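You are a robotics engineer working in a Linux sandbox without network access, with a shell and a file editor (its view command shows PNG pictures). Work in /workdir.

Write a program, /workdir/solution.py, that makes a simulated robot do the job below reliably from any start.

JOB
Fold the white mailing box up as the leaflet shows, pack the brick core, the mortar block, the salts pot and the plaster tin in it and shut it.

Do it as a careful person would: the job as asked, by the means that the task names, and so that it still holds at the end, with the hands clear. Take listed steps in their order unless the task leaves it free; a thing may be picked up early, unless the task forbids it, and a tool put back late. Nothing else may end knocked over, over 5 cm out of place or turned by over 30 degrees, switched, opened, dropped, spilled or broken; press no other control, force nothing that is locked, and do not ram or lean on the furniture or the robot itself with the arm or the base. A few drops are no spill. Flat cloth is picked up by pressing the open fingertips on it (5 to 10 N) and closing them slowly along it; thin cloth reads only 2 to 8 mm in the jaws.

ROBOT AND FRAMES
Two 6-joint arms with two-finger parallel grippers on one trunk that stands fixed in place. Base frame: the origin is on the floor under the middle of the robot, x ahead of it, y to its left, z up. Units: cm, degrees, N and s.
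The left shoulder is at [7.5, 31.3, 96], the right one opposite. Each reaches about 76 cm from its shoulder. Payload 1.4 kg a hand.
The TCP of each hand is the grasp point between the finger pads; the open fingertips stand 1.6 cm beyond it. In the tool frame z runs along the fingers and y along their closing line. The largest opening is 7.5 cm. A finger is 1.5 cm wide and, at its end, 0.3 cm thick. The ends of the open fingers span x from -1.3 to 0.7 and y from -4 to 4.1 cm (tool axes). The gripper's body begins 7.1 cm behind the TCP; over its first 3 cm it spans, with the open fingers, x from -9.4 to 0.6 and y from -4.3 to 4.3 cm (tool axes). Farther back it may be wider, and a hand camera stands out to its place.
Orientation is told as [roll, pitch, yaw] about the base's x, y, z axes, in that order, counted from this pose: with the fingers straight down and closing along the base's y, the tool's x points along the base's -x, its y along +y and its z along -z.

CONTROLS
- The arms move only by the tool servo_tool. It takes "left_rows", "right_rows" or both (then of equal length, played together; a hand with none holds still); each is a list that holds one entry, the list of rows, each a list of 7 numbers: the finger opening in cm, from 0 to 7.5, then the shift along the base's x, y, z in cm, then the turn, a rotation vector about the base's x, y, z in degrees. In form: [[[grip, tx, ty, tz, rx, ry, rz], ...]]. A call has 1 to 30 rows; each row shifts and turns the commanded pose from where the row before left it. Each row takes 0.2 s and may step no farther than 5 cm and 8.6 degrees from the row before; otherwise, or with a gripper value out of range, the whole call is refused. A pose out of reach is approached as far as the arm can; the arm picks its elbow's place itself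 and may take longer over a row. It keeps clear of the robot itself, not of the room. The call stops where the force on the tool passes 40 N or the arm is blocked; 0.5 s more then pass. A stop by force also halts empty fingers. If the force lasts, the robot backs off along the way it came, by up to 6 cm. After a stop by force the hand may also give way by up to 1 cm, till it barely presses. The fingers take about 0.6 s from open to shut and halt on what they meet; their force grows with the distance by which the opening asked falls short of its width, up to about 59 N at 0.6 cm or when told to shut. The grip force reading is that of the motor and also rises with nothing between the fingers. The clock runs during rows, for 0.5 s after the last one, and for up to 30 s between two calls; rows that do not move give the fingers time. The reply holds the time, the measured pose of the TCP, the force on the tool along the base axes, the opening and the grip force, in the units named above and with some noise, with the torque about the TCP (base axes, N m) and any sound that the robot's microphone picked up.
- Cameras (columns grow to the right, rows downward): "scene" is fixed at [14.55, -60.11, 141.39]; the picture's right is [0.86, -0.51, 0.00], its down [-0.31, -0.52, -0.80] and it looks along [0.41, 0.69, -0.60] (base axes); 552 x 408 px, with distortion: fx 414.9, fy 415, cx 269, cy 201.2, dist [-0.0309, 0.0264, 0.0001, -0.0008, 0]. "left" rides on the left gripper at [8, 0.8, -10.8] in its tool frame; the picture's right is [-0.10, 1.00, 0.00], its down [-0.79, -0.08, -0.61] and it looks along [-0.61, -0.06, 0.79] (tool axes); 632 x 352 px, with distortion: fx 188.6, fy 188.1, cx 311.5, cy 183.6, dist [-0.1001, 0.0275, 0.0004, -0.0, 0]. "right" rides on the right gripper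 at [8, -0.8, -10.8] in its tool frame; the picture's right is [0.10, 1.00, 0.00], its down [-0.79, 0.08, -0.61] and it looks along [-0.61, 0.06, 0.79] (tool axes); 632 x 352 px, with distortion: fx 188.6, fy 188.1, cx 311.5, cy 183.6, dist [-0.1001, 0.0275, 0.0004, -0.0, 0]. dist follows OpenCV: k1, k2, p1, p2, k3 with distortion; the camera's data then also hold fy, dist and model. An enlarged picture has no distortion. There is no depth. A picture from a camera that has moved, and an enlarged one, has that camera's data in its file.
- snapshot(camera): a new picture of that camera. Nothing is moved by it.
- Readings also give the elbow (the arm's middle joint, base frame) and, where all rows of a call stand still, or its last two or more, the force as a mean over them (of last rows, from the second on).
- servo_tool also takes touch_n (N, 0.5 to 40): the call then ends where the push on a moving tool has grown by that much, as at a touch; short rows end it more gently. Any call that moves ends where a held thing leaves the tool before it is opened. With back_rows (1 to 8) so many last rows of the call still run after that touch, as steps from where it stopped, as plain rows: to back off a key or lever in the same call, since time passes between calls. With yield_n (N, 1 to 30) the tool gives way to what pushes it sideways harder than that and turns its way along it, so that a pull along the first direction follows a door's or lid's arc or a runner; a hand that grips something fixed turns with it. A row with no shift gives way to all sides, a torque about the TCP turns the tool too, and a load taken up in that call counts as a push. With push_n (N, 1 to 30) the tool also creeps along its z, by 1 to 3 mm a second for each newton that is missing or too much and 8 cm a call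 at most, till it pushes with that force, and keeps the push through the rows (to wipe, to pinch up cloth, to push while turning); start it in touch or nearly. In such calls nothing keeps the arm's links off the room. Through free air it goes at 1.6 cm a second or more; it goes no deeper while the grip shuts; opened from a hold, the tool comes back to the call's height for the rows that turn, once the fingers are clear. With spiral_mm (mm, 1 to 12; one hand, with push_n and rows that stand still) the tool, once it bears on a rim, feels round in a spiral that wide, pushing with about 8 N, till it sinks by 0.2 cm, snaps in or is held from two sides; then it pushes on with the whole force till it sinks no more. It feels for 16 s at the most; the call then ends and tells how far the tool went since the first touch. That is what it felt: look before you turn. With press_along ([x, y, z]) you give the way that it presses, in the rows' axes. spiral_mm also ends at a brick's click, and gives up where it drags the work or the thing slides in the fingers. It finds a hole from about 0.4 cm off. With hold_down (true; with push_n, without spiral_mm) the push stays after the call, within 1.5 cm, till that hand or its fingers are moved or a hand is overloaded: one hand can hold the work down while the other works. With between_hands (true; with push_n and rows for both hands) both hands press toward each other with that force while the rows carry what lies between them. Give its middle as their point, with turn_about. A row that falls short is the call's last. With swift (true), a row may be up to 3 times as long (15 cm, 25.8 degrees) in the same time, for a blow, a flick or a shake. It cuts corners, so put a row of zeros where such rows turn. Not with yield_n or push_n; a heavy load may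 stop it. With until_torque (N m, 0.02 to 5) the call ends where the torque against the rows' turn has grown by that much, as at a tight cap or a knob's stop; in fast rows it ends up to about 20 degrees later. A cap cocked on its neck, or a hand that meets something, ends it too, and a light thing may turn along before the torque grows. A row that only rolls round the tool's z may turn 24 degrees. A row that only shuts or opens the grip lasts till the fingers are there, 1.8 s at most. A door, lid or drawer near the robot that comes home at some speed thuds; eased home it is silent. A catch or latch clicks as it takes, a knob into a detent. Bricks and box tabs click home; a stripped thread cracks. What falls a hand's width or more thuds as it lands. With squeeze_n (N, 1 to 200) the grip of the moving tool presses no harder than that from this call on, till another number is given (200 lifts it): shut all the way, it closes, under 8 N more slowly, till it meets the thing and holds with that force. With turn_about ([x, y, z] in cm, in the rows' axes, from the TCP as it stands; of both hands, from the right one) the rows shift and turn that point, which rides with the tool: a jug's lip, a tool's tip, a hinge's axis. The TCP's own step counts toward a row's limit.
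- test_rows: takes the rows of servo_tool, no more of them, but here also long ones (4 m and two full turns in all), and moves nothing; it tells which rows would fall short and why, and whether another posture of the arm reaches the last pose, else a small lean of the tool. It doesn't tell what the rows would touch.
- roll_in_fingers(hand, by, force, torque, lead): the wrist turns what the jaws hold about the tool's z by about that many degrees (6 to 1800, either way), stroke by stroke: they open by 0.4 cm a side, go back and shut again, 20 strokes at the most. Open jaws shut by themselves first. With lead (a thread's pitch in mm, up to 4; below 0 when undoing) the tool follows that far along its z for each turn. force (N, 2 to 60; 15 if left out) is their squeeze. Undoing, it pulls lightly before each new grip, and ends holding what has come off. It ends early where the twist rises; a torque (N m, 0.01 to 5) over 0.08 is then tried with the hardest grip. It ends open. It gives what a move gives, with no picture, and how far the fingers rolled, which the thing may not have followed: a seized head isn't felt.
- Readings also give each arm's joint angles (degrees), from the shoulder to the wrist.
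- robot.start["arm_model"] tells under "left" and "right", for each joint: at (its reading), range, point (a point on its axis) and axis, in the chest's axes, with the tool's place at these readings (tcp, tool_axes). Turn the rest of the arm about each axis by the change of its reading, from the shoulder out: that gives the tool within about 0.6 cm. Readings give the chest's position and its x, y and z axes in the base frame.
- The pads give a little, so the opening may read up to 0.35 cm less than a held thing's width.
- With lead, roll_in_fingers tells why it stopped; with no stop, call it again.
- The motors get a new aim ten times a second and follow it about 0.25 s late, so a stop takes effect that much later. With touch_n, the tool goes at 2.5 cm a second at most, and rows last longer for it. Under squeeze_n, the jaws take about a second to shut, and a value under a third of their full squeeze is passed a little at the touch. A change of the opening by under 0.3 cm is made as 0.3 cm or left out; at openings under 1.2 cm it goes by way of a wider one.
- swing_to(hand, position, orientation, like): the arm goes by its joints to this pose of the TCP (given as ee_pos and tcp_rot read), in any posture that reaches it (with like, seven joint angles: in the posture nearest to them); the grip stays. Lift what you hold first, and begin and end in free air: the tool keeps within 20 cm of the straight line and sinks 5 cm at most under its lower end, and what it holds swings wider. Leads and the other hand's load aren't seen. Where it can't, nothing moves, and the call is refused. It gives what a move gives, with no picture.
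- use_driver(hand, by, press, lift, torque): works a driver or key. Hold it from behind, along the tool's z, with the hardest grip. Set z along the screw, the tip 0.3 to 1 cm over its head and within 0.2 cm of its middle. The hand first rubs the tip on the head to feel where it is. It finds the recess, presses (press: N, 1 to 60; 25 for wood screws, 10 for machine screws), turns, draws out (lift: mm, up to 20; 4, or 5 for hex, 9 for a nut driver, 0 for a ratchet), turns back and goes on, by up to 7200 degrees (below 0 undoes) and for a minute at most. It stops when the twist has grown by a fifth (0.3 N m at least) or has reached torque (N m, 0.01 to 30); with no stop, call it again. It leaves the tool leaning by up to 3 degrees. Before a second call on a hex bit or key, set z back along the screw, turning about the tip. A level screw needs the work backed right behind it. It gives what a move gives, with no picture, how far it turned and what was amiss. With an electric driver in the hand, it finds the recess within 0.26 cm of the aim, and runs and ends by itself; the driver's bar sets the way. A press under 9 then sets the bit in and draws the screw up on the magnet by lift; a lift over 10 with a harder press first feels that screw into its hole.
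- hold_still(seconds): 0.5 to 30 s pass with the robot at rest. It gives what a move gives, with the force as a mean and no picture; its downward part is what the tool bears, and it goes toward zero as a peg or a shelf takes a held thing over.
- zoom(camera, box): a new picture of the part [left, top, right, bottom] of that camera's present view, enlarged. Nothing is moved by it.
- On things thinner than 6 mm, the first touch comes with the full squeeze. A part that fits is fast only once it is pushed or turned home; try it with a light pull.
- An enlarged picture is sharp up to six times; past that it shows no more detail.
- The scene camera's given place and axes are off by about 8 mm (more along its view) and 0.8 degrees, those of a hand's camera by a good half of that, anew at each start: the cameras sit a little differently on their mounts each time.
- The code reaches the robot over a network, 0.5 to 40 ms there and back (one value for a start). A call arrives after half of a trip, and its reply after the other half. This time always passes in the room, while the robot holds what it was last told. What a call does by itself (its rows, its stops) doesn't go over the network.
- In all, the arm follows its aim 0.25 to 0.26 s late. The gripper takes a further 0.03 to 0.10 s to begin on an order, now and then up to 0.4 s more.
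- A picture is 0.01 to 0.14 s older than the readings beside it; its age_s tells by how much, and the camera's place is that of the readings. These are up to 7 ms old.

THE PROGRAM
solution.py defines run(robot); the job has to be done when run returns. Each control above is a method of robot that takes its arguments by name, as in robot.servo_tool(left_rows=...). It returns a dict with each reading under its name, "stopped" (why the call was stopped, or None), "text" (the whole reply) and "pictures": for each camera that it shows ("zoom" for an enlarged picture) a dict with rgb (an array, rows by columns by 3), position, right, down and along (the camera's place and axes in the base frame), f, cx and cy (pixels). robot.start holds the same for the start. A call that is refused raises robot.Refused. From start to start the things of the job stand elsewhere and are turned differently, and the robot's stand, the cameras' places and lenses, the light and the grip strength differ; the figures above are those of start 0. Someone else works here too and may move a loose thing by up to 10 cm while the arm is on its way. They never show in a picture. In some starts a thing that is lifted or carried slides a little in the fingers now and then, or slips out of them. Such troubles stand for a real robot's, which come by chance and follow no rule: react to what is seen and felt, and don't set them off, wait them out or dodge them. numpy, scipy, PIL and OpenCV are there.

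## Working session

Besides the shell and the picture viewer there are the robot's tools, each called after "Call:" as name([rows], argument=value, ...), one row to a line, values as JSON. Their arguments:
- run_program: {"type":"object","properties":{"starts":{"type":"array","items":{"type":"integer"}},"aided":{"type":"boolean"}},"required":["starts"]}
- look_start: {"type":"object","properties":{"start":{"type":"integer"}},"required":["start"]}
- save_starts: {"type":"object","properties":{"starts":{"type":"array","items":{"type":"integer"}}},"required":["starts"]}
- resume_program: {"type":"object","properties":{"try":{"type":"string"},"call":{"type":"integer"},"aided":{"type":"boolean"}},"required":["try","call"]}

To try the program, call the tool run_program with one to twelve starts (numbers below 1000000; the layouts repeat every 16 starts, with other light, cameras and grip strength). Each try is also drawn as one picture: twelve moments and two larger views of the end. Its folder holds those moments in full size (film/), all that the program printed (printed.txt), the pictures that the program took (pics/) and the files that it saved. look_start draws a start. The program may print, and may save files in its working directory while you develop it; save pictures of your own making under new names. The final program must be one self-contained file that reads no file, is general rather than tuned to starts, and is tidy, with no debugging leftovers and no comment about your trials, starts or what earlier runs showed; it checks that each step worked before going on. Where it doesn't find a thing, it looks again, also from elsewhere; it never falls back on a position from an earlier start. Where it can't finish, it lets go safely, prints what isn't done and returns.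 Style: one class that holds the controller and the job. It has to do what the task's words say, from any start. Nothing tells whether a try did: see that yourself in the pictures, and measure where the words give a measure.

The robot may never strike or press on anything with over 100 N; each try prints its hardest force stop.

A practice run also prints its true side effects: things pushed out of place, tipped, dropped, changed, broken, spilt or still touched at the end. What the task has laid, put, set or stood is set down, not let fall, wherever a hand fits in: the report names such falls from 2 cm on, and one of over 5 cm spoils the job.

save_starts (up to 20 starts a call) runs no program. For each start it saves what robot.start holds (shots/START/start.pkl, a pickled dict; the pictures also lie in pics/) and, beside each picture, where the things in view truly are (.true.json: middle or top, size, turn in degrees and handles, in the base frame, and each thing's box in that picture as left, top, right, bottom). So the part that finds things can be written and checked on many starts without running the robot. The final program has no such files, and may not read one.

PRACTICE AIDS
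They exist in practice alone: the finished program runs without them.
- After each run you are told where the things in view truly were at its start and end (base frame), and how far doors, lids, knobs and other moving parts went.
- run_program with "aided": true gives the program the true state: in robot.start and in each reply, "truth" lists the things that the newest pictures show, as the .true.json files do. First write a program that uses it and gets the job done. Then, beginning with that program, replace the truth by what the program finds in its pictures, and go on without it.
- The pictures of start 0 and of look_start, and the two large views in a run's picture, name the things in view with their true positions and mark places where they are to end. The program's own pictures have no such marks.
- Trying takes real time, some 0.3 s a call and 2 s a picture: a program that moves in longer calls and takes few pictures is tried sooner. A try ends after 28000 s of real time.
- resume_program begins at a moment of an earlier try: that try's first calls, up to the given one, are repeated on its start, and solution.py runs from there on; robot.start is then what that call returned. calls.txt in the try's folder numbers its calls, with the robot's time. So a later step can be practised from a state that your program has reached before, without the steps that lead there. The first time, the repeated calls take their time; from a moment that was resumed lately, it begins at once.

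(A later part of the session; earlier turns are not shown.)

```bash
cd /workdir && cat src/d_ways.py
```

```text
    # ------------------------------------------------------------ families of hand paths

    def angle(self, name):
        return self.box[CREASE[name]]

    def on_card(self, name, u, v, box=None):
        R, origin = box_frames(self.box if box is None else box)
        return origin[NAMES.index(name)] + apply(R[NAMES.index(name)], vec(u, v, HALF))

    def hinge(self, name, box=None):
        """A crease's middle, its direction, and the panel's outward and inner directions at any angle."""
        box = (self.box if box is None else box).copy()
        box[CREASE[name]] = 0
        R, origin = (part[NAMES.index(name)] for part in box_frames(box))
        out, up = R @ (*PANELS[name].outward, 0), R[:, 2]
        return (origin + R @ (*PANELS[name].hinge, 0), np.cross(up, out),
                lambda a: times(cos(a), out) + times(sin(a), up),
                lambda a: times(cos(a), up) - times(sin(a), out))

    def pressing(self, us, vs, force, brace=(0, 0)):
        """Press the box's floor down on the table with the open fingertips, braced against a push along it."""
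        def build(a):
            R = turn(UP, a["heading"]) @ DOWN @ turn(Y, a["lean"])
            p = self.on_card("base", a["u"], a["v"]) - TIP * R[..., 2] + times(0.65 * np.abs(R[..., 2, 0]), UP)
            back = unit(2 * UP - R[..., 2])
            ways = [Way(p + 7.5 * back, R, 6.0), Way(p + 0.8 * back, R, 6.0, step=2, touch=("base",)),
                    Way(p, R, 6.0, times(a["effort"], push), step=0.6, touch=("base",))]
            return ways, (a["lean"] / 70) ** 2 + 8 * (1 - a["effort"])

        push = turn(UP, self.box[5]) @ (*brace, -force)
        return build, dict(u=us, v=vs, heading=(-180, 180), lean=(-45, 28), effort=(0.8, 1))

    def dragging(self, stages):
        """Take the flat card through these states with the open fingertips. It goes two thirds as far as they do."""
        press, ranges = self.pressing((-3, 3), (1, 7), 5.5)

        def build(a):
            (hover, close, down), dislike = press(dict(a, effort=1))
            boxes = stages()
            shifts = [1.5 * (box[:3] - boxes[0][:3]) for box in boxes[1:]]
            pull = down.force + 2.5 * unit(shifts[-1])
            ways = [down._replace(p=down.p + shift, force=pull, step=1, box=box) for shift, box in zip(shifts, boxes[1:])]
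            ways += [way._replace(p=way.p + shifts[-1], box=boxes[-1]) for way in (down, close._replace(step=0.5), hover)]
            return [hover, close, down] + ways, dislike

        return build, {name: span for name, span in ranges.items() if name != "effort"}

    def chain(self, name):
        """The widths of the panels from a wall's crease to its free edge, and their slopes against the first."""
        if name == "front":
            return np.array([5.48, 0.63, 5.32]), np.cumsum([0, self.angle("top"), self.angle("inner")])
        return np.array([5.47]), np.zeros(1)

    def prying(self, side, push):
        """Lift a wall off the table by the friction of one fingertip against its edge."""
        def build(a):
            middle, along, out, inner = self.hinge(side)

            def way(t, beyond=0.0, rise=0.0, lifting=0.0, share=0.0, **more):
                aim = 84 + 0.6 * t
                facing = axes(np.cross(inner(aim), -out(aim)), inner(aim), -out(aim)) @ turn(Y, a["slant"])
                p = middle + times(a["place"], along) + (5.47 + beyond) * out(t)
                p = p + times(0.65 * np.abs(sin(a["slant"])) - HALF + 0.03 + rise, inner(t))
                return Way(p - apply(facing, (0, -2, TIP)), facing @ turn(UP, 180 * (a["flip"] > 0)), 4,
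                           lifting * inner(t) - push * share * out(t), **more)

            ways = [way(0, 0.6, 5), way(0, 0.6, 0.7, step=2), way(0, 0.6, 0, -5, step=0.3),
                    way(0, 0.6, 0, -5, 0.6), way(0, 0, 0, -3, 1, step=0.25)]
            ways += [way(t, 0, 0, 4.5 * min(t / 15, 1), np.interp(t, (25, 45), (1, 0.7)), step=0.8,
                         box=self.folded(**{side: t}), touch=NAMES) for t in np.linspace(0, 50, 7)[1:]]
            ways += [ways[-1]._replace(p=ways[-1].p + 1.0 * out(50), force=NONE)]
            ways += [ways[-1]._replace(p=ways[-1].p + 2 * out(50) + 3 * UP, step=2)]
            return ways, (a["slant"] / 24) ** 2 + (a["place"] / 12) ** 2

        return build, dict(place=(-4.5, 4.5), slant=(-29, 29), flip=(-1, 1))

    def pushing(self, name, places, angle, moment, deep=2.0, last_depth=2.0):
        """Fold a raised wall on: the shut fingers lift its edge and then slide down behind it."""
        def build(a):
            middle, along, out, inner = self.hinge(name)
            first, (spans, bends) = self.angle(name), self.chain(name)
            radius, ahead = length(spans @ out(bends)), atan(spans @ sin(bends), spans @ cos(bends))
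            twist = turn(Y, a["slant"]) @ turn(UP, a["spin"])
            flat = np.abs(cos(a["spin"]))
            ways = []
            plain = min(angle, 135)
            for t in [*np.linspace(first, plain, 3 + int((plain - first) / 10)), *np.arange(angle, plain, -4)[::-1]]:
                chord, slope = t + ahead, t + bends[-1]
                aim = 90 - a["lean"] + a["follow"] * (t - first) / (angle - first)
                R = axes(np.cross(inner(aim), -out(aim)), inner(aim), -out(aim)) @ twist
                steep = aim + 10 * flat - slope
                lowest = 0.65 * np.abs(R[..., 2, 0]) + 0.3 * np.abs(R[..., 2, 1])
                room = np.clip(radius * sin(min(first + ahead, 60)) - 0.5, 0.6, deep)
                depth = np.interp(steep, (-5, 25), (last_depth, room))
                depth = np.minimum(depth, radius * sin(min(chord, 60)) - 0.1 - lowest)
                touching = np.maximum(aim, slope)
                proud = 0.65 * np.abs(dot(R[..., 0], inner(touching))) + 0.3 * np.abs(dot(R[..., 1], inner(touching)))
                tip = middle + times(a["place"], along) + radius * out(chord) - times(depth, out(touching))
                tip = tip - times(HALF + proud + 0.12 * depth * flat * (steep > 5), inner(touching))
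                bite = np.tan(np.radians(np.clip(steep - 25, 0, 60)))
                lever = radius - depth * (steep < 0)
                force = times(moment * np.interp(t, (45, 90, 135, 155), (1, 0.72, 0.72, 3.2)) / lever,
                              inner(chord) - times(bite + np.interp(t, (55, 85, 135, 152), (0, 0.15, 0.25, 0.2)), out(chord)))
                riding = {n: -3 * max(t - 136, 0) for n in NAMES if "ear" in n and PANELS[n].parent == name and t > 135}
                ways.append(Way(tip - TIP * R[..., 2], R, 0, force, step=0.7, box=self.folded(**{name: t}, **riding),
                                touch=(name, "top", "inner")[:len(spans)], loose=times(steep < 5, out(slope))))
            clear = ways[0]._replace(p=ways[0].p + 1.0 * out(0), force=NONE, step=2)
            ways = [clear._replace(p=clear.p - 5 * clear.R[..., 2], touch=()), clear, ways[0]._replace(force=NONE)] + ways
            sprung = max(0.55 * angle, first)
            back = min(ways[3:], key=lambda way: abs(way.box[CREASE[name]] - sprung))
            ways.append(back._replace(p=back.p - 0.7 * inner(sprung) + 0.7 * UP, force=NONE, step=1))
            ways.append(ways[-1]._replace(p=ways[-1].p + 5 * UP, step=2.5))
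            heel = dot(apply(R, (-0.7, 0, -0.7)), inner(angle))
            return ways, ((a["slant"] / 70) ** 2 + ((a["lean"] - 25) / 45) ** 2 + ((aim - 100) / 70) ** 2
                          + ((a["place"] - np.mean(places)) / 15) ** 2 + (angle > 120) * unease(-8 * (heel + 0.35)))

        return build, dict(place=places, slant=(-45, 45), spin=(-10, 190), lean=(-10, 35), follow=(-20, 50))

    def gripping(self, name, us, vs, headings, stages, force=NONE, wide=4.0, spare=()):
        """Pinch a panel and take it through these states of the box. The heading is the fingers' on the flat card."""
        def build(a):
            boxes = stages()
            z = vec(cos(a["heading"]), sin(a["heading"]), 0)
            y = times(np.sign(a["flip"] + 1e-9), UP)
            grasp, at = axes(np.cross(y, z), y, z), vec(a["u"], a["v"], 0) - TIP * z

            def way(box, gap, back=0.0, **more):
                R, origin = (part[NAMES.index(name)] for part in box_frames(box))
                return Way(origin + apply(R, at - back * z), R @ grasp, gap, box=box, touch=(name,) + spare, **more)

            ways = [way(boxes[0], wide, 6.5), way(boxes[0], wide, step=1.5), way(boxes[0], 0, step=1)]
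            ways += [way(box, 0, force=force, step=1.5) for box in boxes[1:]]
            ways += [way(boxes[-1], 0), way(boxes[-1], 2.5, step=1), way(boxes[-1], 2.5, 6.5, step=2)]
            return ways, ((a["heading"] - np.mean(headings)) / 70) ** 2 + ((a["u"] - np.mean(us)) / 10) ** 2

        return build, dict(u=us, v=vs, heading=headings, flip=(-1, 1))

    def handling(self, stages, force=NONE):
        """Take the tray through these states by its double wall."""
        return self.gripping("front", (-5, 5), (-10.2, -10.2), (55, 125), stages, force, spare=("top", "inner"))

    def towing(self, side, stages):
        """Take the box through these states by a side wall."""
        s = PANELS[side].outward[0]
        return self.gripping(side, (13.2 * s, 13.2 * s), (-4, 4), (55 + 90 * s, 125 + 90 * s), stages)

    def clamping(self):
        """Hold the tray down by its double wall."""
        build, ranges = self.handling(lambda: [self.box] * 2, -8 * UP)

        def hold(a):
            ways, dislike = build(a)
            return ways[:4], dislike

        return hold, ranges

    def tipped(self, crease, angle):
        """States of the box as a crease is bent by tipping the tray up about it and setting it down again."""
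        def state(by, bent):
            box = self.folded(**{crease: max(by, bent)})
            box[3] -= by * PANELS[crease].outward[1]
            box[:3] += self.hinge(crease)[0] - self.hinge(crease, box)[0]
            return box

        return ([state(t, self.angle(crease)) for t in np.linspace(0, angle, 9)]
                + [state(t, 0.55 * angle) for t in np.linspace(angle, 0, 5)[1:]])

    def bowing(self, side):
        """Tip the tray forward by the front end of a side wall."""
        s = PANELS[side].outward[0]
        return self.gripping(side, sorted((12.0 * s, 12.4 * s)), (-5.5, -4), sorted((90 + 75 * s, 90 + 135 * s)),
                             lambda: self.tipped("front", 56), -11 * UP)

    def winging(self, name, raised, angle=160):
        """Roll a wing over on to the lid, which is held higher by so much."""
        def stages():
            first, back, flap = max(self.angle(name), 25), self.angle("back"), self.angle("flap")
            boxes = [self.folded(**{name: first})]
            boxes += [self.folded(back=back + raised, flap=flap + min(0, 120 - t), **{name: t})
                      for t in [*np.linspace(first, angle, 6), 120, 94]]
            return boxes + [self.folded(back=back + 4, **{name: 94})]

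        s = PANELS[name].outward[0]
        return self.gripping(name, sorted((13.6 * s, 13.9 * s)), (23.4, 23.9), (-125 - 15 * s, -55 - 15 * s), stages,
                             wide=6.5, spare=("flap", "lid"))

    def flapping(self, raised, angle=113):
        """Bend the flap only so far that it will still press against the front wall from inside."""
        def stages():
            back = self.angle("back")
            first, last = self.box, self.folded(back=back + raised, flap=angle)
            return [first + t * (last - first) for t in np.linspace(0, 1, 7)] + [
                self.folded(back=back + by, flap=t) for by, t in ((raised, 85), (9, 69), (-1, 67))]

        return self.gripping("flap", (-6, 6), (30, 30.4), (-145, -35), stages)

    def viewing(self, hand, target, heights, shunned=()):
        """Hold the camera over a point, with the wrist unlike it was before."""
        def build(a):
            R = turn(vec(a["about x"], a["about y"], 0)) @ turn(UP, a["heading"]) @ DOWN
            p = target + vec(a["x"], a["y"] * np.sign(MOUNT[hand][1]), a["z"])
            at, axis = self.camera_mount[hand]
            facing = dot(apply(R, unit(axis[:, 2] - 0.25 * axis[:, 1])), unit(target - p - apply(R, at)))
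            joints = arm_joints(hand, p, R)
            alike = sum(np.exp(-length((joints[..., 3:] - wrist) / (25, 25, 60)) ** 2 / 2) for wrist in shunned)
            return [Way(p, R, self.now[hand].gap)], alike + 3 * (1 - facing) + np.maximum(42 - joints[..., 2], 0) / 10

        return build, {"x": (-14, 6), "y": (-5, 16), "z": heights, "about x": (-35, 35), "about y": (-35, 35),
                       "heading": (-180, 180)}

    def carrying(self, name, spot):
        """Take a sample from where it is and set it down on this spot of the box's floor."""
        place, heading = self.places[name], self.headings[name]

        def build(a):
            askew = ((a["heading"] - heading + 45) % 90 - 45) * (name in SQUARE)
            wide = SIZES[name][0] * (cos(askew) + np.abs(sin(askew))) + 1.4
            R = turn(UP, a["heading"]) @ DOWN @ turn(Y, a["lean"])
            turned = turn(UP, a["turn"]) @ R
            take = np.append(place[:2], TABLE + 2.0) + 0 * R[..., 2]
            at = vec(spot[0] + a["u"], spot[1] + a["v"])
            put = self.on_card("base", at[..., 0], at[..., 1]) + 2.0 * UP
            ways = [Way(take + 4 * UP - 3 * R[..., 2], R, OPEN), Way(take, R, OPEN, step=1.5, touch=(name,)),
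                    Way(take, R, 0, touch=(name,)), Way(take + 3 * UP, R, 0, step=1.5, touch=(name,))]
            ways = [way._replace(fixed=True) for way in ways]
            ways += [Way(put + 7 * UP, turned, 0), Way(put + 1 * UP, turned, wide, step=1.5),
                     Way(put, turned, wide, -3 * UP, step=0.5), Way(put + 8 * UP, turned, wide, step=2)]
            return ways, ((a["lean"] / 50) ** 2 + (a["turn"] / 300) ** 2 + (askew / 15) ** 2 + (a["u"] ** 2 + a["v"] ** 2) / 4
                          + sum(unease(3 * (length(at - other) - 5.2)) for other in self.packed.values()))

        return build, dict(heading=(-180, 180), lean=(-50, 35), turn=(-150, 150), u=(-0.6, 0.6), v=(-0.4, 0.8))

    def rocking(self, a):
        """The fingers astride the top of the double wall, pinching it and rocked inwards, and raised clear of it."""
        middle, along, out, inner = self.hinge("front")
        tip = middle + times(a["place"], along) + 3.7 * out(90) + 0.3 * inner(90)

        def way(aim, gap, rise=0.0, **more):
            R = axes(np.cross(inner(aim), -out(aim)), inner(aim), -out(aim)) @ turn(Y, a["slant"])
            return Way(tip + rise * UP - TIP * R[..., 2], R @ turn(UP, 180 * (a["flip"] > 0)), gap,
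                       box=self.folded(front=90, top=84, inner=96), touch=("front", "top", "inner"), **more)

        return [way(90, 1.3, step=0.8), way(120, 0, force=-10 * UP, step=0.5, alone=True), way(90, 3, 5, step=2)]

    def seating(self):
        """Take hold of a double wall whose tabs aren't home."""
        def build(a):
            astride, rocked, clear = self.rocking(a)
            ways = [clear, astride._replace(gap=2.2), astride, rocked, clear]
            return ways, (a["slant"] / 30) ** 2 + (a["place"] / 6) ** 2

        return build, dict(place=(-4, 4), slant=(-25, 25), flip=(-1, 1))

    def poking(self, name, angle):
        """Swing an ear in with the shut fingers, low down, so that its wall is hardly pushed."""
        def build(a):
            middle, along, out, inner = self.hinge(name)
            first = self.box[CREASE[name]]
            along = along * np.sign(along[2])
            finger = BALLS[FROM_TIP < 4.3, 1:4] - (0, 0, TIP)
            ways, dislike = [], (a["about x"] ** 2 + a["about y"] ** 2) / 60 ** 2
            for t in np.linspace(first, angle, 10):
                heading = a["heading"] + a["follow"] * (t - first) * np.cross(out(0), inner(0))[2]
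                R = turn(vec(a["about x"], a["about y"], 0)) @ turn(UP, heading) @ DOWN
                facing = unit(inner(t) * (1, 1, 0))
                proud = dot(apply(R[..., None, :, :], finger), facing) + RADIUS[FROM_TIP < 4.3]
                shank, proud = proud.max(-1), proud[..., finger[:, 2] > -1.2].max(-1)
                dislike = dislike + np.maximum(shank - 1.1, 0) / 4 + (t < 55) * np.maximum(shank - proud - 0.1, 0)
                p = middle - np.interp(t, (50, 90), (1.85, 1.3)) * along + 4.4 * out(t) - times(proud + HALF, facing)
                ways.append(Way(p - TIP * R[..., 2], R, 0, np.interp(t, (30, 90), (1.7, 1.1)) * facing, step=0.9,
                                box=self.folded(**{name: t}), touch=(name,)))
            clear = ways[0]._replace(p=ways[0].p - (1.4 + 4 * length(along[:2])) * unit(inner(first) * (1, 1, 0)),
                                     force=NONE, step=2, touch=())
            ways = [clear._replace(p=clear.p + 5.5 * UP), clear] + ways
            back = min(ways[2:], key=lambda way: abs(way.box[CREASE[name]] - 0.6 * angle))
            ways.append(back._replace(p=back.p - 1.2 * inner(0.6 * angle), force=NONE, step=1))
            ways.append(ways[-1]._replace(p=ways[-1].p + 5.5 * UP, step=2.5))
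            return ways, dislike

        return build, {"about x": (-35, 35), "about y": (-35, 35), "heading": (-180, 180), "follow": (0, 0.8)}

    def rolling(self):
        """Tip the inner wall over with one finger and squeeze it home against the other, right down at the floor."""
        def build(a):
            middle, along, out, inner = self.hinge("front")
            first, bent = self.angle("front"), self.angle("top") + self.angle("inner")
            foot = middle + times(a["place"], along)

            def way(tip, finger, aim, gap, force, front, top, t):
                facing = axes(np.cross(inner(aim), -out(aim)), inner(aim), -out(aim)) @ turn(Y, a["slant"])
                return Way(tip - apply(facing, (0, finger * gap / 2, TIP)), facing @ turn(UP, 180 * (a["flip"] > 0)), gap, force,
                           step=0.6, box=self.folded(front=front, top=top, inner=t - top), touch=("front", "top", "inner"))

            # A wall that already overhangs the ears is first stood up from behind, or it would drag them along.
            overhangs = bent > 80
            if overhangs:
                ways = [way(foot + 3.9 * out(front) - 0.25 * inner(front), -1, aim, gap, force * inner(front), front,
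                            self.angle("top"), bent)
                        for front, aim, gap, force in ((first, 57, OPEN, 0.5), (first / 2 + 44, 60, OPEN, 2), (89, 65, 6.2, 3.5))]
                clear = ways[0]._replace(p=ways[0].p - 0.7 * inner(first), force=NONE, step=2)
                hover, stages = clear.p + 6 * out(first), [(89, bent + 4, 3)]
            else:
                ways, stages = [], [(first, bent, 0.5), (first / 2 + 43, bent + 2, 1)]
            stages += [stage for stage in ((92, 8, 2), (94, 25, 3.3), (93, 45, 3.5), (91, 65, 3.5), (89, 80, 4), (88, 88, 4.5),
                                           (88, 100, 5.5), (88, 112, 6), (88, 122, 6), (89, 132, 6), (90, 145, 6), (90, 157, 6),
                                           (90, 180, 6)) if stage[1] > bent + 5]
            for front, t, force in stages:
                top = min(0.8 * t, 85)
                crest = foot + 5.48 * out(front) + 0.63 * out(front + top)
                reach = np.interp(t, (112, 145, 157, 180), (3.8, 5.2, 5.3, 4.9))
                tip = crest + reach * out(front + t) - (HALF + 0.3 * max(cos(t), 0)) * inner(front + t)
                slack = np.interp(t, (120, 160), (0.3 if overhangs else 1.0, 0))
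                ways.append(way(tip + times(0.65 * np.abs(sin(a["slant"])) * sin(min(t, 90)), UP), 1,
                                90 - np.interp(t, (0, 80), (1, 0)) * (a["lean"] - 24) - np.interp(t, (80, 122, 132, 157), (24, 22, 19, 0)),
                                0.9 + reach * sin(t) + slack if overhangs or t > 115 else OPEN,
                                force * inner(min(front + t + 13 * (t > 75), 197)), front, top, t))
            if not overhangs:
                clear = ways[0]._replace(p=ways[0].p + 2.5 * out(0), force=NONE, step=2)
                hover = clear.p + 4 * UP
            ways = [clear._replace(p=hover, touch=()), clear] + ways + self.rocking(a)
            return ways, (a["slant"] / 28) ** 2 + ((a["lean"] - 25) / 40) ** 2 + (a["place"] / 10) ** 2

        return build, dict(place=(-5, 5), slant=(-30, 30), flip=(-1, 1), lean=(10, 35))

    def shutting_stages(self):
        """States of the box as the lid is swept over (9), the flap tucked in (8) and the lid pressed home (3)."""
        back, lid, flap = map(self.angle, ("back", "lid", "flap"))
        stages = [(t, lid, flap) for t in np.linspace(back, 90, 5)]
        stages += [(90, t, flap) for t in (*np.linspace(lid, 60, 5)[1:], 60, 60, 60)]
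        stages += [(90, *stage) for stage in ((60, flap + 15), (59, 100), (60, 116), (69, 114), (77, 110))]
        stages += [(90, 80, 96), (90, 86, 92), (90, 91, 90)]
        return [self.folded(back=back, lid=lid, flap=flap) for back, lid, flap in stages]

    def closing(self):
        """Sweep the lid over with one finger and press it home, while the other finger backs the box."""
        def build(a):
            boxes = self.shutting_stages()
            along, out, inner = self.hinge("back")[1:]
            first = self.angle("back") + self.angle("lid")
            # A lid whose crease is bent already is pushed lower down, or it would come over before the back wall.
            bent = self.angle("lid") > 10
            start = 10.5 if bent else np.clip((19.8 * sin(min(first, 60)) - 1) / 0.85, 1, 5)
            ways = []
            for i, box in enumerate(boxes):
                t = box[CREASE["back"]] + box[CREASE["lid"]]
                depth = np.interp(t, (first, first + 25), (0, -0.8)) + np.interp(i, (4, 7), (start, 9.6))
                aim = np.interp(t, (30, 70), (1, 0)) * (38 - a["lean"]) + np.interp(i, (6, 8, 9, 10, 14, 19), (52, 74, 74, 52, 52, 64))
                aim = np.minimum(aim, t - 38) if bent else aim
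                facing = axes(np.cross(inner(aim), -out(aim)), inner(aim), -out(aim)) @ turn(Y, a["slant"])
                touching = np.maximum(t, aim + 11)
                tip = self.on_card("lid", a["place"], 27.46, box) - HALF * inner(t) - times(depth, out(touching))
                proud = 0.65 * np.abs(sin(a["slant"])) * sin(touching - aim) + 0.3 * np.abs(cos(touching - aim))
                tip = tip - times(HALF + proud, inner(touching))
                behind = (self.on_card("back", 0, 12, box) - tip) @ out(0) + 0.35 + 0.4 * np.abs(sin(a["slant"]))
                gap = 0 if i < 9 else OPEN if i < 11 else behind / sin(aim)
                ways.append(Way(tip - apply(facing, vec(0, gap / 2, TIP)), facing @ turn(UP, 180 * (a["flip"] > 0)), gap,
                                np.interp(t, (90, 135, 152, 168, 181), (1.2, 2, 2.5, 4.5, 9)) * inner(t)
                                - np.interp(i, (11, 14, 17, 19), (0, 2, 2, 0)) * out(0), step=1,
                                box=box, touch=("lid", "flap", "back", "back ear+", "back ear-")))
            clear = ways[0]._replace(p=ways[0].p + 1.5 * out(0), force=NONE, step=2)
            ways = [clear._replace(p=clear.p - 7 * clear.R[..., 2]), clear, ways[0]._replace(force=NONE)] + ways
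            ways.append(ways[-1]._replace(p=ways[-1].p + 1 * UP + 0.7 * out(0), force=NONE, step=0.25))
            ways.append(ways[-1]._replace(p=ways[-1].p + 6 * UP + 5 * out(0), step=2))
            return ways, (a["slant"] / 40) ** 2 + ((a["lean"] - 45) / 30) ** 2 + (a["place"] / 5) ** 2

        return build, dict(place=(-4, 4), slant=(-30, 30), flip=(-1, 1), lean=(35, 55))

    def tucking(self):
        """Keep the box from sliding while its lid is swept over, then push the flap in behind the front wall."""
        def build(a):
            boxes = self.shutting_stages()
            middle, along, out, inner = self.hinge("front")
            aim = a["aim"]
            R = axes(np.cross(inner(aim), -out(aim)), inner(aim), -out(aim)) @ turn(Y, a["slant"])
            R = R @ turn(UP, 180 * (a["flip"] > 0))

            def against(point, normal, box, room=0.0, force=NONE, **more):
                proud = np.abs(normal @ R) @ (0.65, 0.3, 0)
                return Way(point + times(2 * HALF + proud + room, normal) - TIP * R[..., 2], R, 0, force,
                           box=box, touch=("front", "inner", "top", "flap"), **more)

            def on_flap(box, *more):
                trailing = box.copy()
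                trailing[CREASE["lid"]] -= np.clip(box[CREASE["back"]] + box[CREASE["lid"]] - 150, 0, 4)
                root, low = (self.on_card("flap", 0, v, trailing) for v in (27.46, 30.5))
                share = np.clip((root[2] - TABLE - 6.9) / (root[2] - low[2]), 0.2, 1)
                normal = -box_frames(trailing)[0][NAMES.index("flap")][:, 2]
                return against(root + share * (low - root) + self.on_card("base", a["place"], 0) - self.on_card("base", 0, 0), normal, box, *more, step=0.6)

            wall = self.on_card("front", a["place"], -9.7)
            ways = [against(wall + 6 * UP, out(0), None, 2), against(wall, out(0), None, 1.5, step=2)]
            ways += [against(wall, out(0), box, step=0.4) for box in boxes[:1] + boxes[:9]]
            ways += [against(wall + 4 * UP, out(0), boxes[9], 3.5, step=2), on_flap(boxes[10], 1.5), on_flap(boxes[11])]
            ways += [on_flap(box, 0, -force * out(0)) for box, force in zip(boxes[12:18], (1.5, 3, 3.5, 3.5, 3.5, 2))]
            ways += [against(wall + 6 * UP, out(0), box, room, step=1) for box, room in zip(boxes[18:], (1.5, 3))]
            ways += [ways[-1], ways[-1]._replace(p=ways[-1].p + 3 * UP, step=2)]
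            return ways, (a["place"] / 4) ** 2 + (a["slant"] / 60) ** 2 + ((aim - 63) / 15) ** 2

        return build, dict(place=(-3, 3), aim=(55, 68), slant=(-40, 40), flip=(-1, 1))
```

```bash
cd /workdir && head -c 29000 src/e_job.py
```

```text
    # ------------------------------------------------------------ carrying them out

    def note(self, *a):
        pass

    def park(self, hand):
        """Take the arm aside, and farther if it is the one that stands in front of the scene camera."""
        side = np.sign(MOUNT[hand][1])
        R = turn(UP, side * (75 if side * self.robot.start["pictures"]["scene"]["position"][1] > 0 else 22))
        place = MOUNT[hand] + R @ (23, 0, 4)
        if length(place - self.now[hand].p) > 0.5:
            self.travel(hand, Way(place, R @ DOWN, self.now[hand].gap))

    def let_go(self):
        for hand in HANDS:
            ways, self.retreat[hand] = self.retreat[hand], []
            if ways:
                with suppress(Setback):
                    self.follow({hand: ways})

    def approach(self, hand, ways):
        """Go to the first of these ways, with the other hand clear of all of them."""
        other = OTHER[hand]
        idle = [self.now[other]._replace(box=way.box, touch=()) for way in ways]
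        if not self.retreat[other] and (self.judge(other, idle, 1)[0] > 1.5 or self.crowding(
                self.judge(hand, ways, 1)[1], self.present_balls(other)).max() > 0.5):
            self.park(other)
        self.travel(hand, ways[0])

    @staticmethod
    def ways(plan, hand):
        return plan.roles[hand][0](plan.settings[hand])[0]

    def best_plan(self, works, help=None, may_slide=False):
        plans = [self.choose({hand: work, **({OTHER[hand]: help} if help else {})}, may_slide)
                 for work in works for hand in HANDS]
        plans.sort(key=lambda plan: plan.cost)
        if plans[0].cost > 6 and not may_slide:
            plans = [self.choose(plan.roles, like=plan, count=800) for plan in plans[:2] if plan.cost < 60] or plans
        return min(plans, key=lambda plan: plan.cost)

    def arrange(self, works, help=None, may_slide=True):
        """Plan a step. Where it is awkward, first slide the box to a better place."""
        plan = self.best_plan(works, help)
        self.note("plan", plan)
        if may_slide and plan.cost > 4.5:
            elsewhere = self.best_plan(works, help, True)
            self.note("else", elsewhere)
            if elsewhere.cost < plan.cost - 1.5:
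                self.slide(*elsewhere.slide.values())
                plan = self.choose(elsewhere.roles, like=elsewhere)
                self.note("then", plan)
        if plan.cost > 15:
            raise Setback("the hands can't get there")
        self.tried.append({(hand, name): value for hand, each in plan.settings.items() for name, value in each.items()})
        return plan

    def press(self, holder, ways):
        """Hold the box down till let_go, as hard as the force reading allows."""
        force = ways[-1].force
        self.follow({holder: ways[1:-1] + [ways[-1]._replace(force=0.6 * force)]})
        if self.miss(holder)[2] > 1.3:
            self.withdraw(holder)
            raise Setback("the holding hand has landed on something else")
        spare = FIRM - length(np.array(self.reading[holder + "_wrist_force"]))
        self.follow({holder: [ways[-1]._replace(force=force * min(1, 0.6 + spare / length(force)))]})
        self.retreat[holder] = [ways[1]._replace(step=0.2 if ways[1].gap > 5 else 1), ways[0]]
        self.doubt(0.2, 0.5)

    def team_up(self, works, hold=None, may_slide=True):
        """Have one hand hold the box, if need be, and the other wait over its work. Gives that hand and its ways."""
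        plan = self.arrange(works, hold, may_slide)
        hand = next(iter(plan.roles))
        if hold:
            holder = OTHER[hand]
            self.approach(holder, self.ways(plan, holder))
            self.look((holder,))
            self.press(holder, self.ways(plan, holder))
        self.approach(hand, self.ways(plan, hand))
        self.look()
        return hand, self.ways(plan, hand)

    def touch_on(self, hand, ways):
        """All ways begin with a hover, a place close by the work and the first touch."""
        self.follow({hand: ways[1:2]})
        self.settle(hand)
        self.follow({hand: ways[2:3]})

    def leave(self, hand, ways, dwell=0):
        """A crease that is held for a while springs back less."""
        if dwell:
            self.call("hold_still", seconds=dwell)
        self.follow({hand: ways})
        self.let_go()

    def play(self, hand, ways, *stops, dwell=0):
        """Follow the ways in a few goes."""
        self.touch_on(hand, ways)
        for a, b in zip((3,) + stops, stops + (-2,)):
            self.follow({hand: ways[a:b]})
        self.leave(hand, ways[-2:], dwell)

    def pry(self, hand, ways):
        """Press a fingertip against an edge till it pushes just as meant, then lift without a pause."""
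        self.touch_on(hand, ways)
        self.follow({hand: ways[3:4]})
        extra = NONE
        for _ in range(3):
            self.follow({hand: [self.bearable(hand, ways[4]._replace(force=ways[4].force + extra))]})
            wrong = (self.felt(hand) - ways[4].force) * (1, 1, 0)
            if length(wrong) < 0.6:
                break
            extra = np.clip(extra - wrong, -2.5, 2.5)
        self.follow({hand: [way._replace(force=way.force + extra) for way in ways[5:-2]]})
        self.leave(hand, ways[-2:], 8)

    def bend(self, hand, ways, dwell=0):
        """Follow the ways as hard as it takes."""
        self.touch_on(hand, ways)
        self.push_on({hand: ways[3:-2]})
        self.leave(hand, ways[-2:], dwell)

    def twist(self, hand, ways, peak, dwell):
        """Follow the ways of a pinch, with a pause at one of them."""
        self.touch_on(hand, ways)
        self.held[hand] = "card"
        for way in ways[3:peak + 1]:
            self.follow({hand: [way]})
        if dwell:
            self.call("hold_still", seconds=dwell)
        if ways[peak + 1:-2]:
            self.follow({hand: ways[peak + 1:-2]})
        self.held[hand] = None
        self.leave(hand, ways[-2:])

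    def push_on(self, paths):
        """Play the ways one by one, pushing harder where the fingertips fall behind."""
        extra = {hand: NONE for hand in paths}
        stages = [dict(zip(paths, ways)) for ways in zip(*paths.values())]
        while stages:
            stage = stages.pop(0)
            for _ in range(3):
                self.follow({hand: [self.bearable(hand, way._replace(force=way.force + extra[hand]))]
                             for hand, way in stage.items()})
                worst = 0
                for hand, way in stage.items():
                    short = -self.miss(hand)
                    if dot(short, unit(way.force)) < -0.9 and len(paths) == 1:
                        # The card has given way with a jerk: go on from where that has brought the fingers.
                        tip = way.p + TIP * way.R[:, 2] - short
                        apart = [length(later[hand].p + TIP * later[hand].R[:, 2] - tip) for later in stages]
                        stages = stages[np.argmin(apart):] if stages else []
                        extra[hand] = NONE
                        continue
                    short -= way.loose * np.clip(dot(short, way.loose), -0.3, 0.8)
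                    more = 0.85 * extra[hand] + np.clip(short, -1.5, 1.5) * (1.0, 1.0, 3.0)
                    extra[hand] = more * min(1, 1 / (length(more / (5, 5, 16)) + 1e-9))
                    worst = max(worst, length(short * (1, 1, 1.5)))
                if worst < (0.8 if stages else 0.45):
                    break
            if worst > 2.7 or max(length(np.array(self.reading[hand + "_wrist_force"])) for hand in paths) > FIRM:
                for hand in paths:
                    self.withdraw(hand)
                raise Setback("the card didn't move as it should")

    def withdraw(self, hand):
        """Stop pushing and draw the fingers back."""
        p, R = self.true_pose(hand)
        gap = self.reading[hand + "_finger_gap"]
        gap = OPEN if gap > 0.5 else 2.5 if gap > 0.15 else 0.0
        self.follow({hand: [Way(p, R, gap, step=1), Way(p + 7 * unit(UP - R[:, 2]), R, gap, step=1.5)]})

    # ------------------------------------------------------------ the steps

    def views(self):
        """Pictures of the table, one by one: the scene camera's, and then from the hands held over its parts."""
        yield self.photograph("scene")
        for x, y in ((40, 8), (40, 35), (58, 35)):
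            for hand in HANDS:
                with suppress(Setback):
                    self.view(hand, vec(x, y * np.sign(MOUNT[hand][1]), TABLE), (18, 26))
                    yield self.photograph(hand)

    def view(self, hand, target, heights):
        self.approach(hand, self.ways(self.choose({hand: self.viewing(hand, target, heights)}, count=120), hand))

    def peer(self, panels, attempt):
        """Hold a hand's camera over some panels and take the other arm out of the way."""
        middle = edges_of(self.box)[panels[EDGE_OWNER]].mean(0)
        hand = HANDS[(attempt + int(middle[1] > 0)) % 2]
        with suppress(Setback):
            self.park(OTHER[hand])
            self.view(hand, middle, (10, 18))

    def calibrate(self, hand):
        """Look at the flat card from varied postures."""
        ways, wrists = [], []
        for _ in range(6):
            family = self.viewing(hand, self.on_card("base", 0, 4), (8, 16), wrists)
            ways += self.ways(self.choose({hand: family}, count=120), hand)
            wrists.append(arm_joints(hand, *ways[-1][:2])[3:])
        for i in np.argsort([wrist[2] for wrist in wrists]):
            with suppress(Setback):
                self.approach(hand, [ways[i]._replace(gap=0.0)])
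                self.look((hand,))

    def find_samples(self, names):
        """Look till these samples are found. Gives those that weren't."""
        for picture in self.views():
            names = [name for name in names if not self.find_sample(picture, name)]
            if not names:
                break
        return names

    def stand_clear(self):
        for hand in HANDS:
            with suppress(Setback):
                self.park(hand)

    def survey(self):
        self.stand_clear()
        for what, find in (("card", self.find_card), ("leaflet", self.find_leaflet)):
            if not any(find(picture) for picture in self.views()):
                raise Unfinished("the %s can't be found" % what)
        for hand in HANDS:
            self.calibrate(hand)
            self.stand_clear()
        self.find_samples(SIZES)

    def doubled(self):
        """Whether the inner wall is down."""
        return self.angle("front") > 75 and self.angle("top") + self.angle("inner") >= 150

    def flat(self):
        """Whether no wall stands that the box can be taken by."""
        return max(map(self.angle, EARS)) <= 55

    def handles(self, stages):
        """The ways in which the box can be taken through these states."""
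        if self.doubled():
            return [self.handling(stages)]
        return [self.towing(side, stages) for side in EARS if self.angle(side) > 55] or [self.dragging(stages)]

    def slide(self, x, y, angle):
        """Shift and turn the box on the table."""
        goal = self.box[POSE] + (x, y, angle)

        def stages():
            boxes = np.tile(self.box, (5, 1))
            boxes[:, POSE] = np.linspace(self.box[POSE], goal, 5)
            return list(boxes)

        self.twist(*self.team_up(self.handles(stages), may_slide=False), 6, 0)
        self.box[POSE] = goal
        self.doubt(1.5 + self.flat(), 4)
        self.check()

    def raise_side(self, side):
        s = PANELS[side].outward[0]
        us = sorted((s, -5.5 * s))
        if self.angle(side) < 13:
            harder = 0.6 * min(self.tries["raise_side", side] - 1, 3)
            with self.folding(**{side: 25}):
                hold = self.pressing(us, (-3.5, 3.5), 25, ((2.5 + harder) * s, 0))
                self.pry(*self.team_up([self.prying(side, 9.3 + harder)], hold))
        if self.angle(side) >= 13:
            with self.folding(**{side: 91}, **{ear: -25 for ear in EARS[side]}):
                work = self.pushing(side, (-5, 5), 153 if self.angle(side) < 70 else 157, 18, 2.0, 1.3)
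                self.bend(*self.team_up([work], self.pressing(us, (-3.5, 3.5), 24)), dwell=12)

    def fold_ear(self, ear):
        side = PANELS[ear].parent
        with self.folding(**{ear: 88, side: self.angle(side) - 6}):
            self.bend(*self.team_up([self.poking(ear, 148)], self.pressing((-6, 6), (-6, 6), 15)), dwell=12)

    def square_side(self, side):
        with self.folding(**{side: 88}):
            self.play(*self.team_up([self.pushing(side, (-5, 5), 95, 18)], self.pressing((-6, 6), (-5, 5), 15)))

    def raise_front(self, front):
        if self.angle(front) < 12:
            with self.folding(front=29):
                self.twist(*self.team_up([self.bowing(side) for side in EARS]), 10, 10)
        if self.angle(front) >= 9:
            with self.folding(front=52, top=self.angle("top") + 2, inner=self.angle("inner") + 1):
                work = self.pushing(front, (-2, 2), 100, 26, 4.5, 4.5)
                self.bend(*self.team_up([work], self.pressing((-3, 3), (0, 4), 19)), dwell=10)

    def seat(self, hand, astride, rocked, clear):
        """Till the tabs click, pinch the double wall and rock, which shears the inner wall down into its slots."""
        for _ in range(3):
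            if self.clicks >= 2:
                break
            self.follow({hand: [self.now[hand]._replace(gap=astride.gap, force=NONE, step=1), astride]})
            self.follow({hand: [astride._replace(gap=0)]})
            self.let_go()
            if self.crowding(self.judge(hand, [rocked], 1)[1], self.present_balls(OTHER[hand])).max() > 0.5:
                self.park(OTHER[hand])
            self.follow({hand: [rocked._replace(p=astride.p, R=astride.R), rocked]})
            self.note("rock", self.reading[hand + "_finger_gap"], self.reading[hand + "_grip_force"])
        gap = clear.gap if self.clicks >= 2 else OPEN
        self.leave(hand, [self.now[hand]._replace(gap=gap, force=NONE, step=1), clear._replace(gap=gap)])

    def roll(self, hand, ways):
        """Roll the inner wall over and pinch it shut."""
        self.touch_on(hand, ways)
        self.push_on({hand: ways[3:-1]})
        for _ in range(4):
            self.follow({hand: [ways[-1]._replace(gap=1.9), ways[-1]._replace(gap=0)]})
            self.call("hold_still", seconds=1)
            self.note("gap", self.reading[hand + "_finger_gap"], self.reading[hand + "_grip_force"])
            if self.reading[hand + "_finger_gap"] < 0.95:
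                return
        self.withdraw(hand)
        raise Setback("the inner wall doesn't close")

    def roll_front(self, _):
        sides = {side: self.angle(side) for side in EARS}
        sprung = [dict(sides, front=55, top=top, inner=inner) for top, inner in ((33, 4), (35, 72), (54, 33))]
        with self.folding(*sprung, inner=105, top=75, front=90, **sides):
            if self.doubled():
                hand, ways = self.team_up([self.seating()])
                self.touch_on(hand, ways)
            else:
                hand, ways = self.team_up([self.rolling()], self.pressing((-3, 3), (2, 5), 16))
                self.roll(hand, ways[:-3])
            self.seat(hand, *ways[-3:])

    def raise_back(self, back):
        with self.folding(back=31):
            self.twist(*self.team_up([self.handling(lambda: self.tipped(back, 75), -2 * UP)]), 10, 10)

    def fold_wing(self, wing):
        with self.folding(**{wing: 92, "back": self.angle("back"), "flap": self.angle("flap")}):
            works = [self.winging(wing, raised) for raised in (4, 24)]
            self.twist(*self.team_up(works, self.pressing((-6, 6), (-4.5, -1), 15)), 8, 12)

    def fold_flap(self, flap):
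        with self.folding(flap=67, back=self.angle("back")):
            self.twist(*self.team_up([self.flapping(raised) for raised in (-11, 1)], self.clamping()), 8, 10)

    def pick_up(self, name):
        """Go over a sample till it is seen to be where it was thought, and take it."""
        for _ in range(4):
            free = [spot for spot in SPOTS if all(length(spot - other) > 3 for other in self.packed.values())]
            plan = self.arrange([self.carrying(name, spot) for spot in free])
            hand = next(iter(plan.roles))
            self.approach(hand, self.ways(plan, hand))
            planned = self.places.pop(name)
            if not any(self.find_sample(self.photograph(camera), name, planned, (12, 12))
                       for camera in (hand, OTHER[hand], "scene")):
                raise Setback("the %s isn't there" % name)
            if length(self.places[name] - planned) < 2:
                break
        else:
            raise Setback("the %s keeps moving" % name)
        middle = self.ways(plan, hand)[6].p
        spot = min(free, key=lambda spot: length(self.on_card("base", *spot) - middle))
        self.load = self.choose({hand: self.carrying(name, spot)}, like=plan)
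        ways = self.ways(self.load, hand)
        self.travel(hand, ways[0])
        self.settle(hand, 0.25)
        self.follow({hand: ways[1:2]})
        self.settle(hand, 0.25)
        self.follow({hand: ways[2:3]}, squeeze_n=GENTLE)
        del self.places[name]
        if abs(self.reading[hand + "_finger_gap"] - SIZES[name][0]) > 1:
            self.follow({hand: ways[1::-1]}, squeeze_n=FULL)
            raise Setback("the %s isn't in the fingers as it should be" % name)
        self.held[hand] = name
        self.follow({hand: ways[3:4]})

    def on_floor(self, point):
        """A point's u and v on the floor of the box."""
        return ((point - self.box[:3]) @ turn(UP, self.box[5]))[..., :2]

    def pack(self, name):
        if name not in self.held.values():
            if name not in self.places and self.find_samples([name]):
                raise Setback("the %s can't be found" % name)
            if (np.abs(self.on_floor(self.places[name]) - (0, 1)) < (6.6, 3.3)).all():
                self.packed[name] = self.on_floor(self.places.pop(name))
                return
            self.pick_up(name)
        hand = next(iter(self.load.roles))
        self.travel(hand, self.ways(self.load, hand)[4])
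        self.doubt(0.5, 2)
        self.look()
        ways = self.ways(self.load, hand)
        self.follow({hand: [way._replace(gap=0) for way in ways[4:7]]})
        still_held, self.held[hand] = self.holds(hand), None
        self.follow({hand: [ways[6]._replace(force=NONE, step=1)]}, squeeze_n=FULL)
        self.follow({hand: ways[7:]})
        if still_held:
            self.packed[name] = self.on_floor(ways[6].p)
        self.check()

    def close_lid(self, plan):
        hand, other = plan.roles
        self.approach(other, self.ways(plan, other))
        self.travel(hand, self.ways(plan, hand)[0])
        self.look()
        ways = {each: self.ways(plan, each) for each in HANDS}
        for each in (other, hand):
            self.touch_on(each, ways[each])
        self.push_on({hand: ways[hand][3:12]})
        self.follow({hand: ways[hand][12:15]})
        self.follow({other: ways[other][12:14]})
        self.settle(other)
        self.push_on({each: ways[each][14:-2] for each in HANDS})
        self.leave(hand, ways[hand][-2:], 8)
        self.leave(other, ways[other][-2:])

    def shut(self, _):
        with self.folding(lid=93, back=88, flap=86):
            self.close_lid(self.arrange([self.closing()], self.tucking()))

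    # ------------------------------------------------------------ the job

    def steps_left(self):
        """The steps of the leaflet that are still to be done or have come undone, each with what it is done to."""
        def add_folds(step, names, good, enough):
            """A fold that was good when its turn came, or has been tried twice, only needs to be good enough."""
            if not steps:
                self.passed |= {(step, name) for name in names if self.angle(name) >= good or self.tries[step, name] >= 2}
            steps.extend((step, name) for name in names if self.angle(name) < (enough if (step, name) in self.passed else good))

        if self.angle("back") + self.angle("lid") > 170:
            return []
        steps = []
        if not self.doubled():
            sides = sorted(EARS, key=lambda side: abs(self.hinge(side)[0][0] - 37))
            add_folds("raise_side", [side for side in sides if max(map(self.angle, EARS[side])) < 45], 87, 70)
            add_folds("fold_ear", EARS["side+"] + EARS["side-"], 78, 68)
            add_folds("square_side", [side for side in sides if self.tries["square_side", side] < 5], 86, 80)
            add_folds("raise_front", ["front"], 40, 30)
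        if self.clicks < 2 and not (self.doubled() and self.tries["roll_front", "inner"] > 6):
            steps += [("roll_front", "inner")]
        add_folds("raise_back", ["back"], 22, 15)
        add_folds("fold_wing", ["wing+", "wing-"], 91, 84)
        add_folds("fold_flap", ["flap"], 56, 48)
        return steps + [("pack", name) for name in SIZES if name not in self.packed] + [("shut", "lid")]

    def attempt(self, step, name):
        """Try a step in a way that hasn't been tried before."""
        self.tries[step, name] += 1
        if self.tries[step, name] > 10:
            raise Unfinished("ten tries at a step have failed")
        self.note("try", step, name)
        self.elbow_room *= self.tries[step, name] > 1
        self.tried = self.plans.setdefault((step, name), [])
        self.shunned = list(self.tried)
        try:
            getattr(self, step)(name)
        except Setback as setback:
            self.note("setback", setback)
            self.let_go()
            self.check()

    def give_up(self):
        """Put back a sample that is still in the fingers, and take the hands away."""
        self.let_go()
        for hand in HANDS:
            if self.held[hand] in SIZES:
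                ways = self.ways(self.load, hand)
                with suppress(Setback):
                    self.travel(hand, ways[3])
                    self.follow({hand: [ways[2]._replace(step=1)] + ways[1::-1]})
                self.held[hand] = None

    def do_job(self):
        try:
            self.survey()
            while self.steps_left():
                self.attempt(*self.steps_left()[0])
                if not self.steps_left():
                    self.stand_clear()
                    self.check({"lid": 93, "back": 88})
        except (Unfinished, self.robot.Refused) as reason:
            left = ", ".join("%s (%s)" % (step.replace("_", " "), name) for step, name in self.steps_left())
            print("Stopped, since %s. Not done: %s." % (reason, left))
            self.give_up()
        self.stand_clear()


def run(robot):
    BoxPacker(robot).do_job()
```

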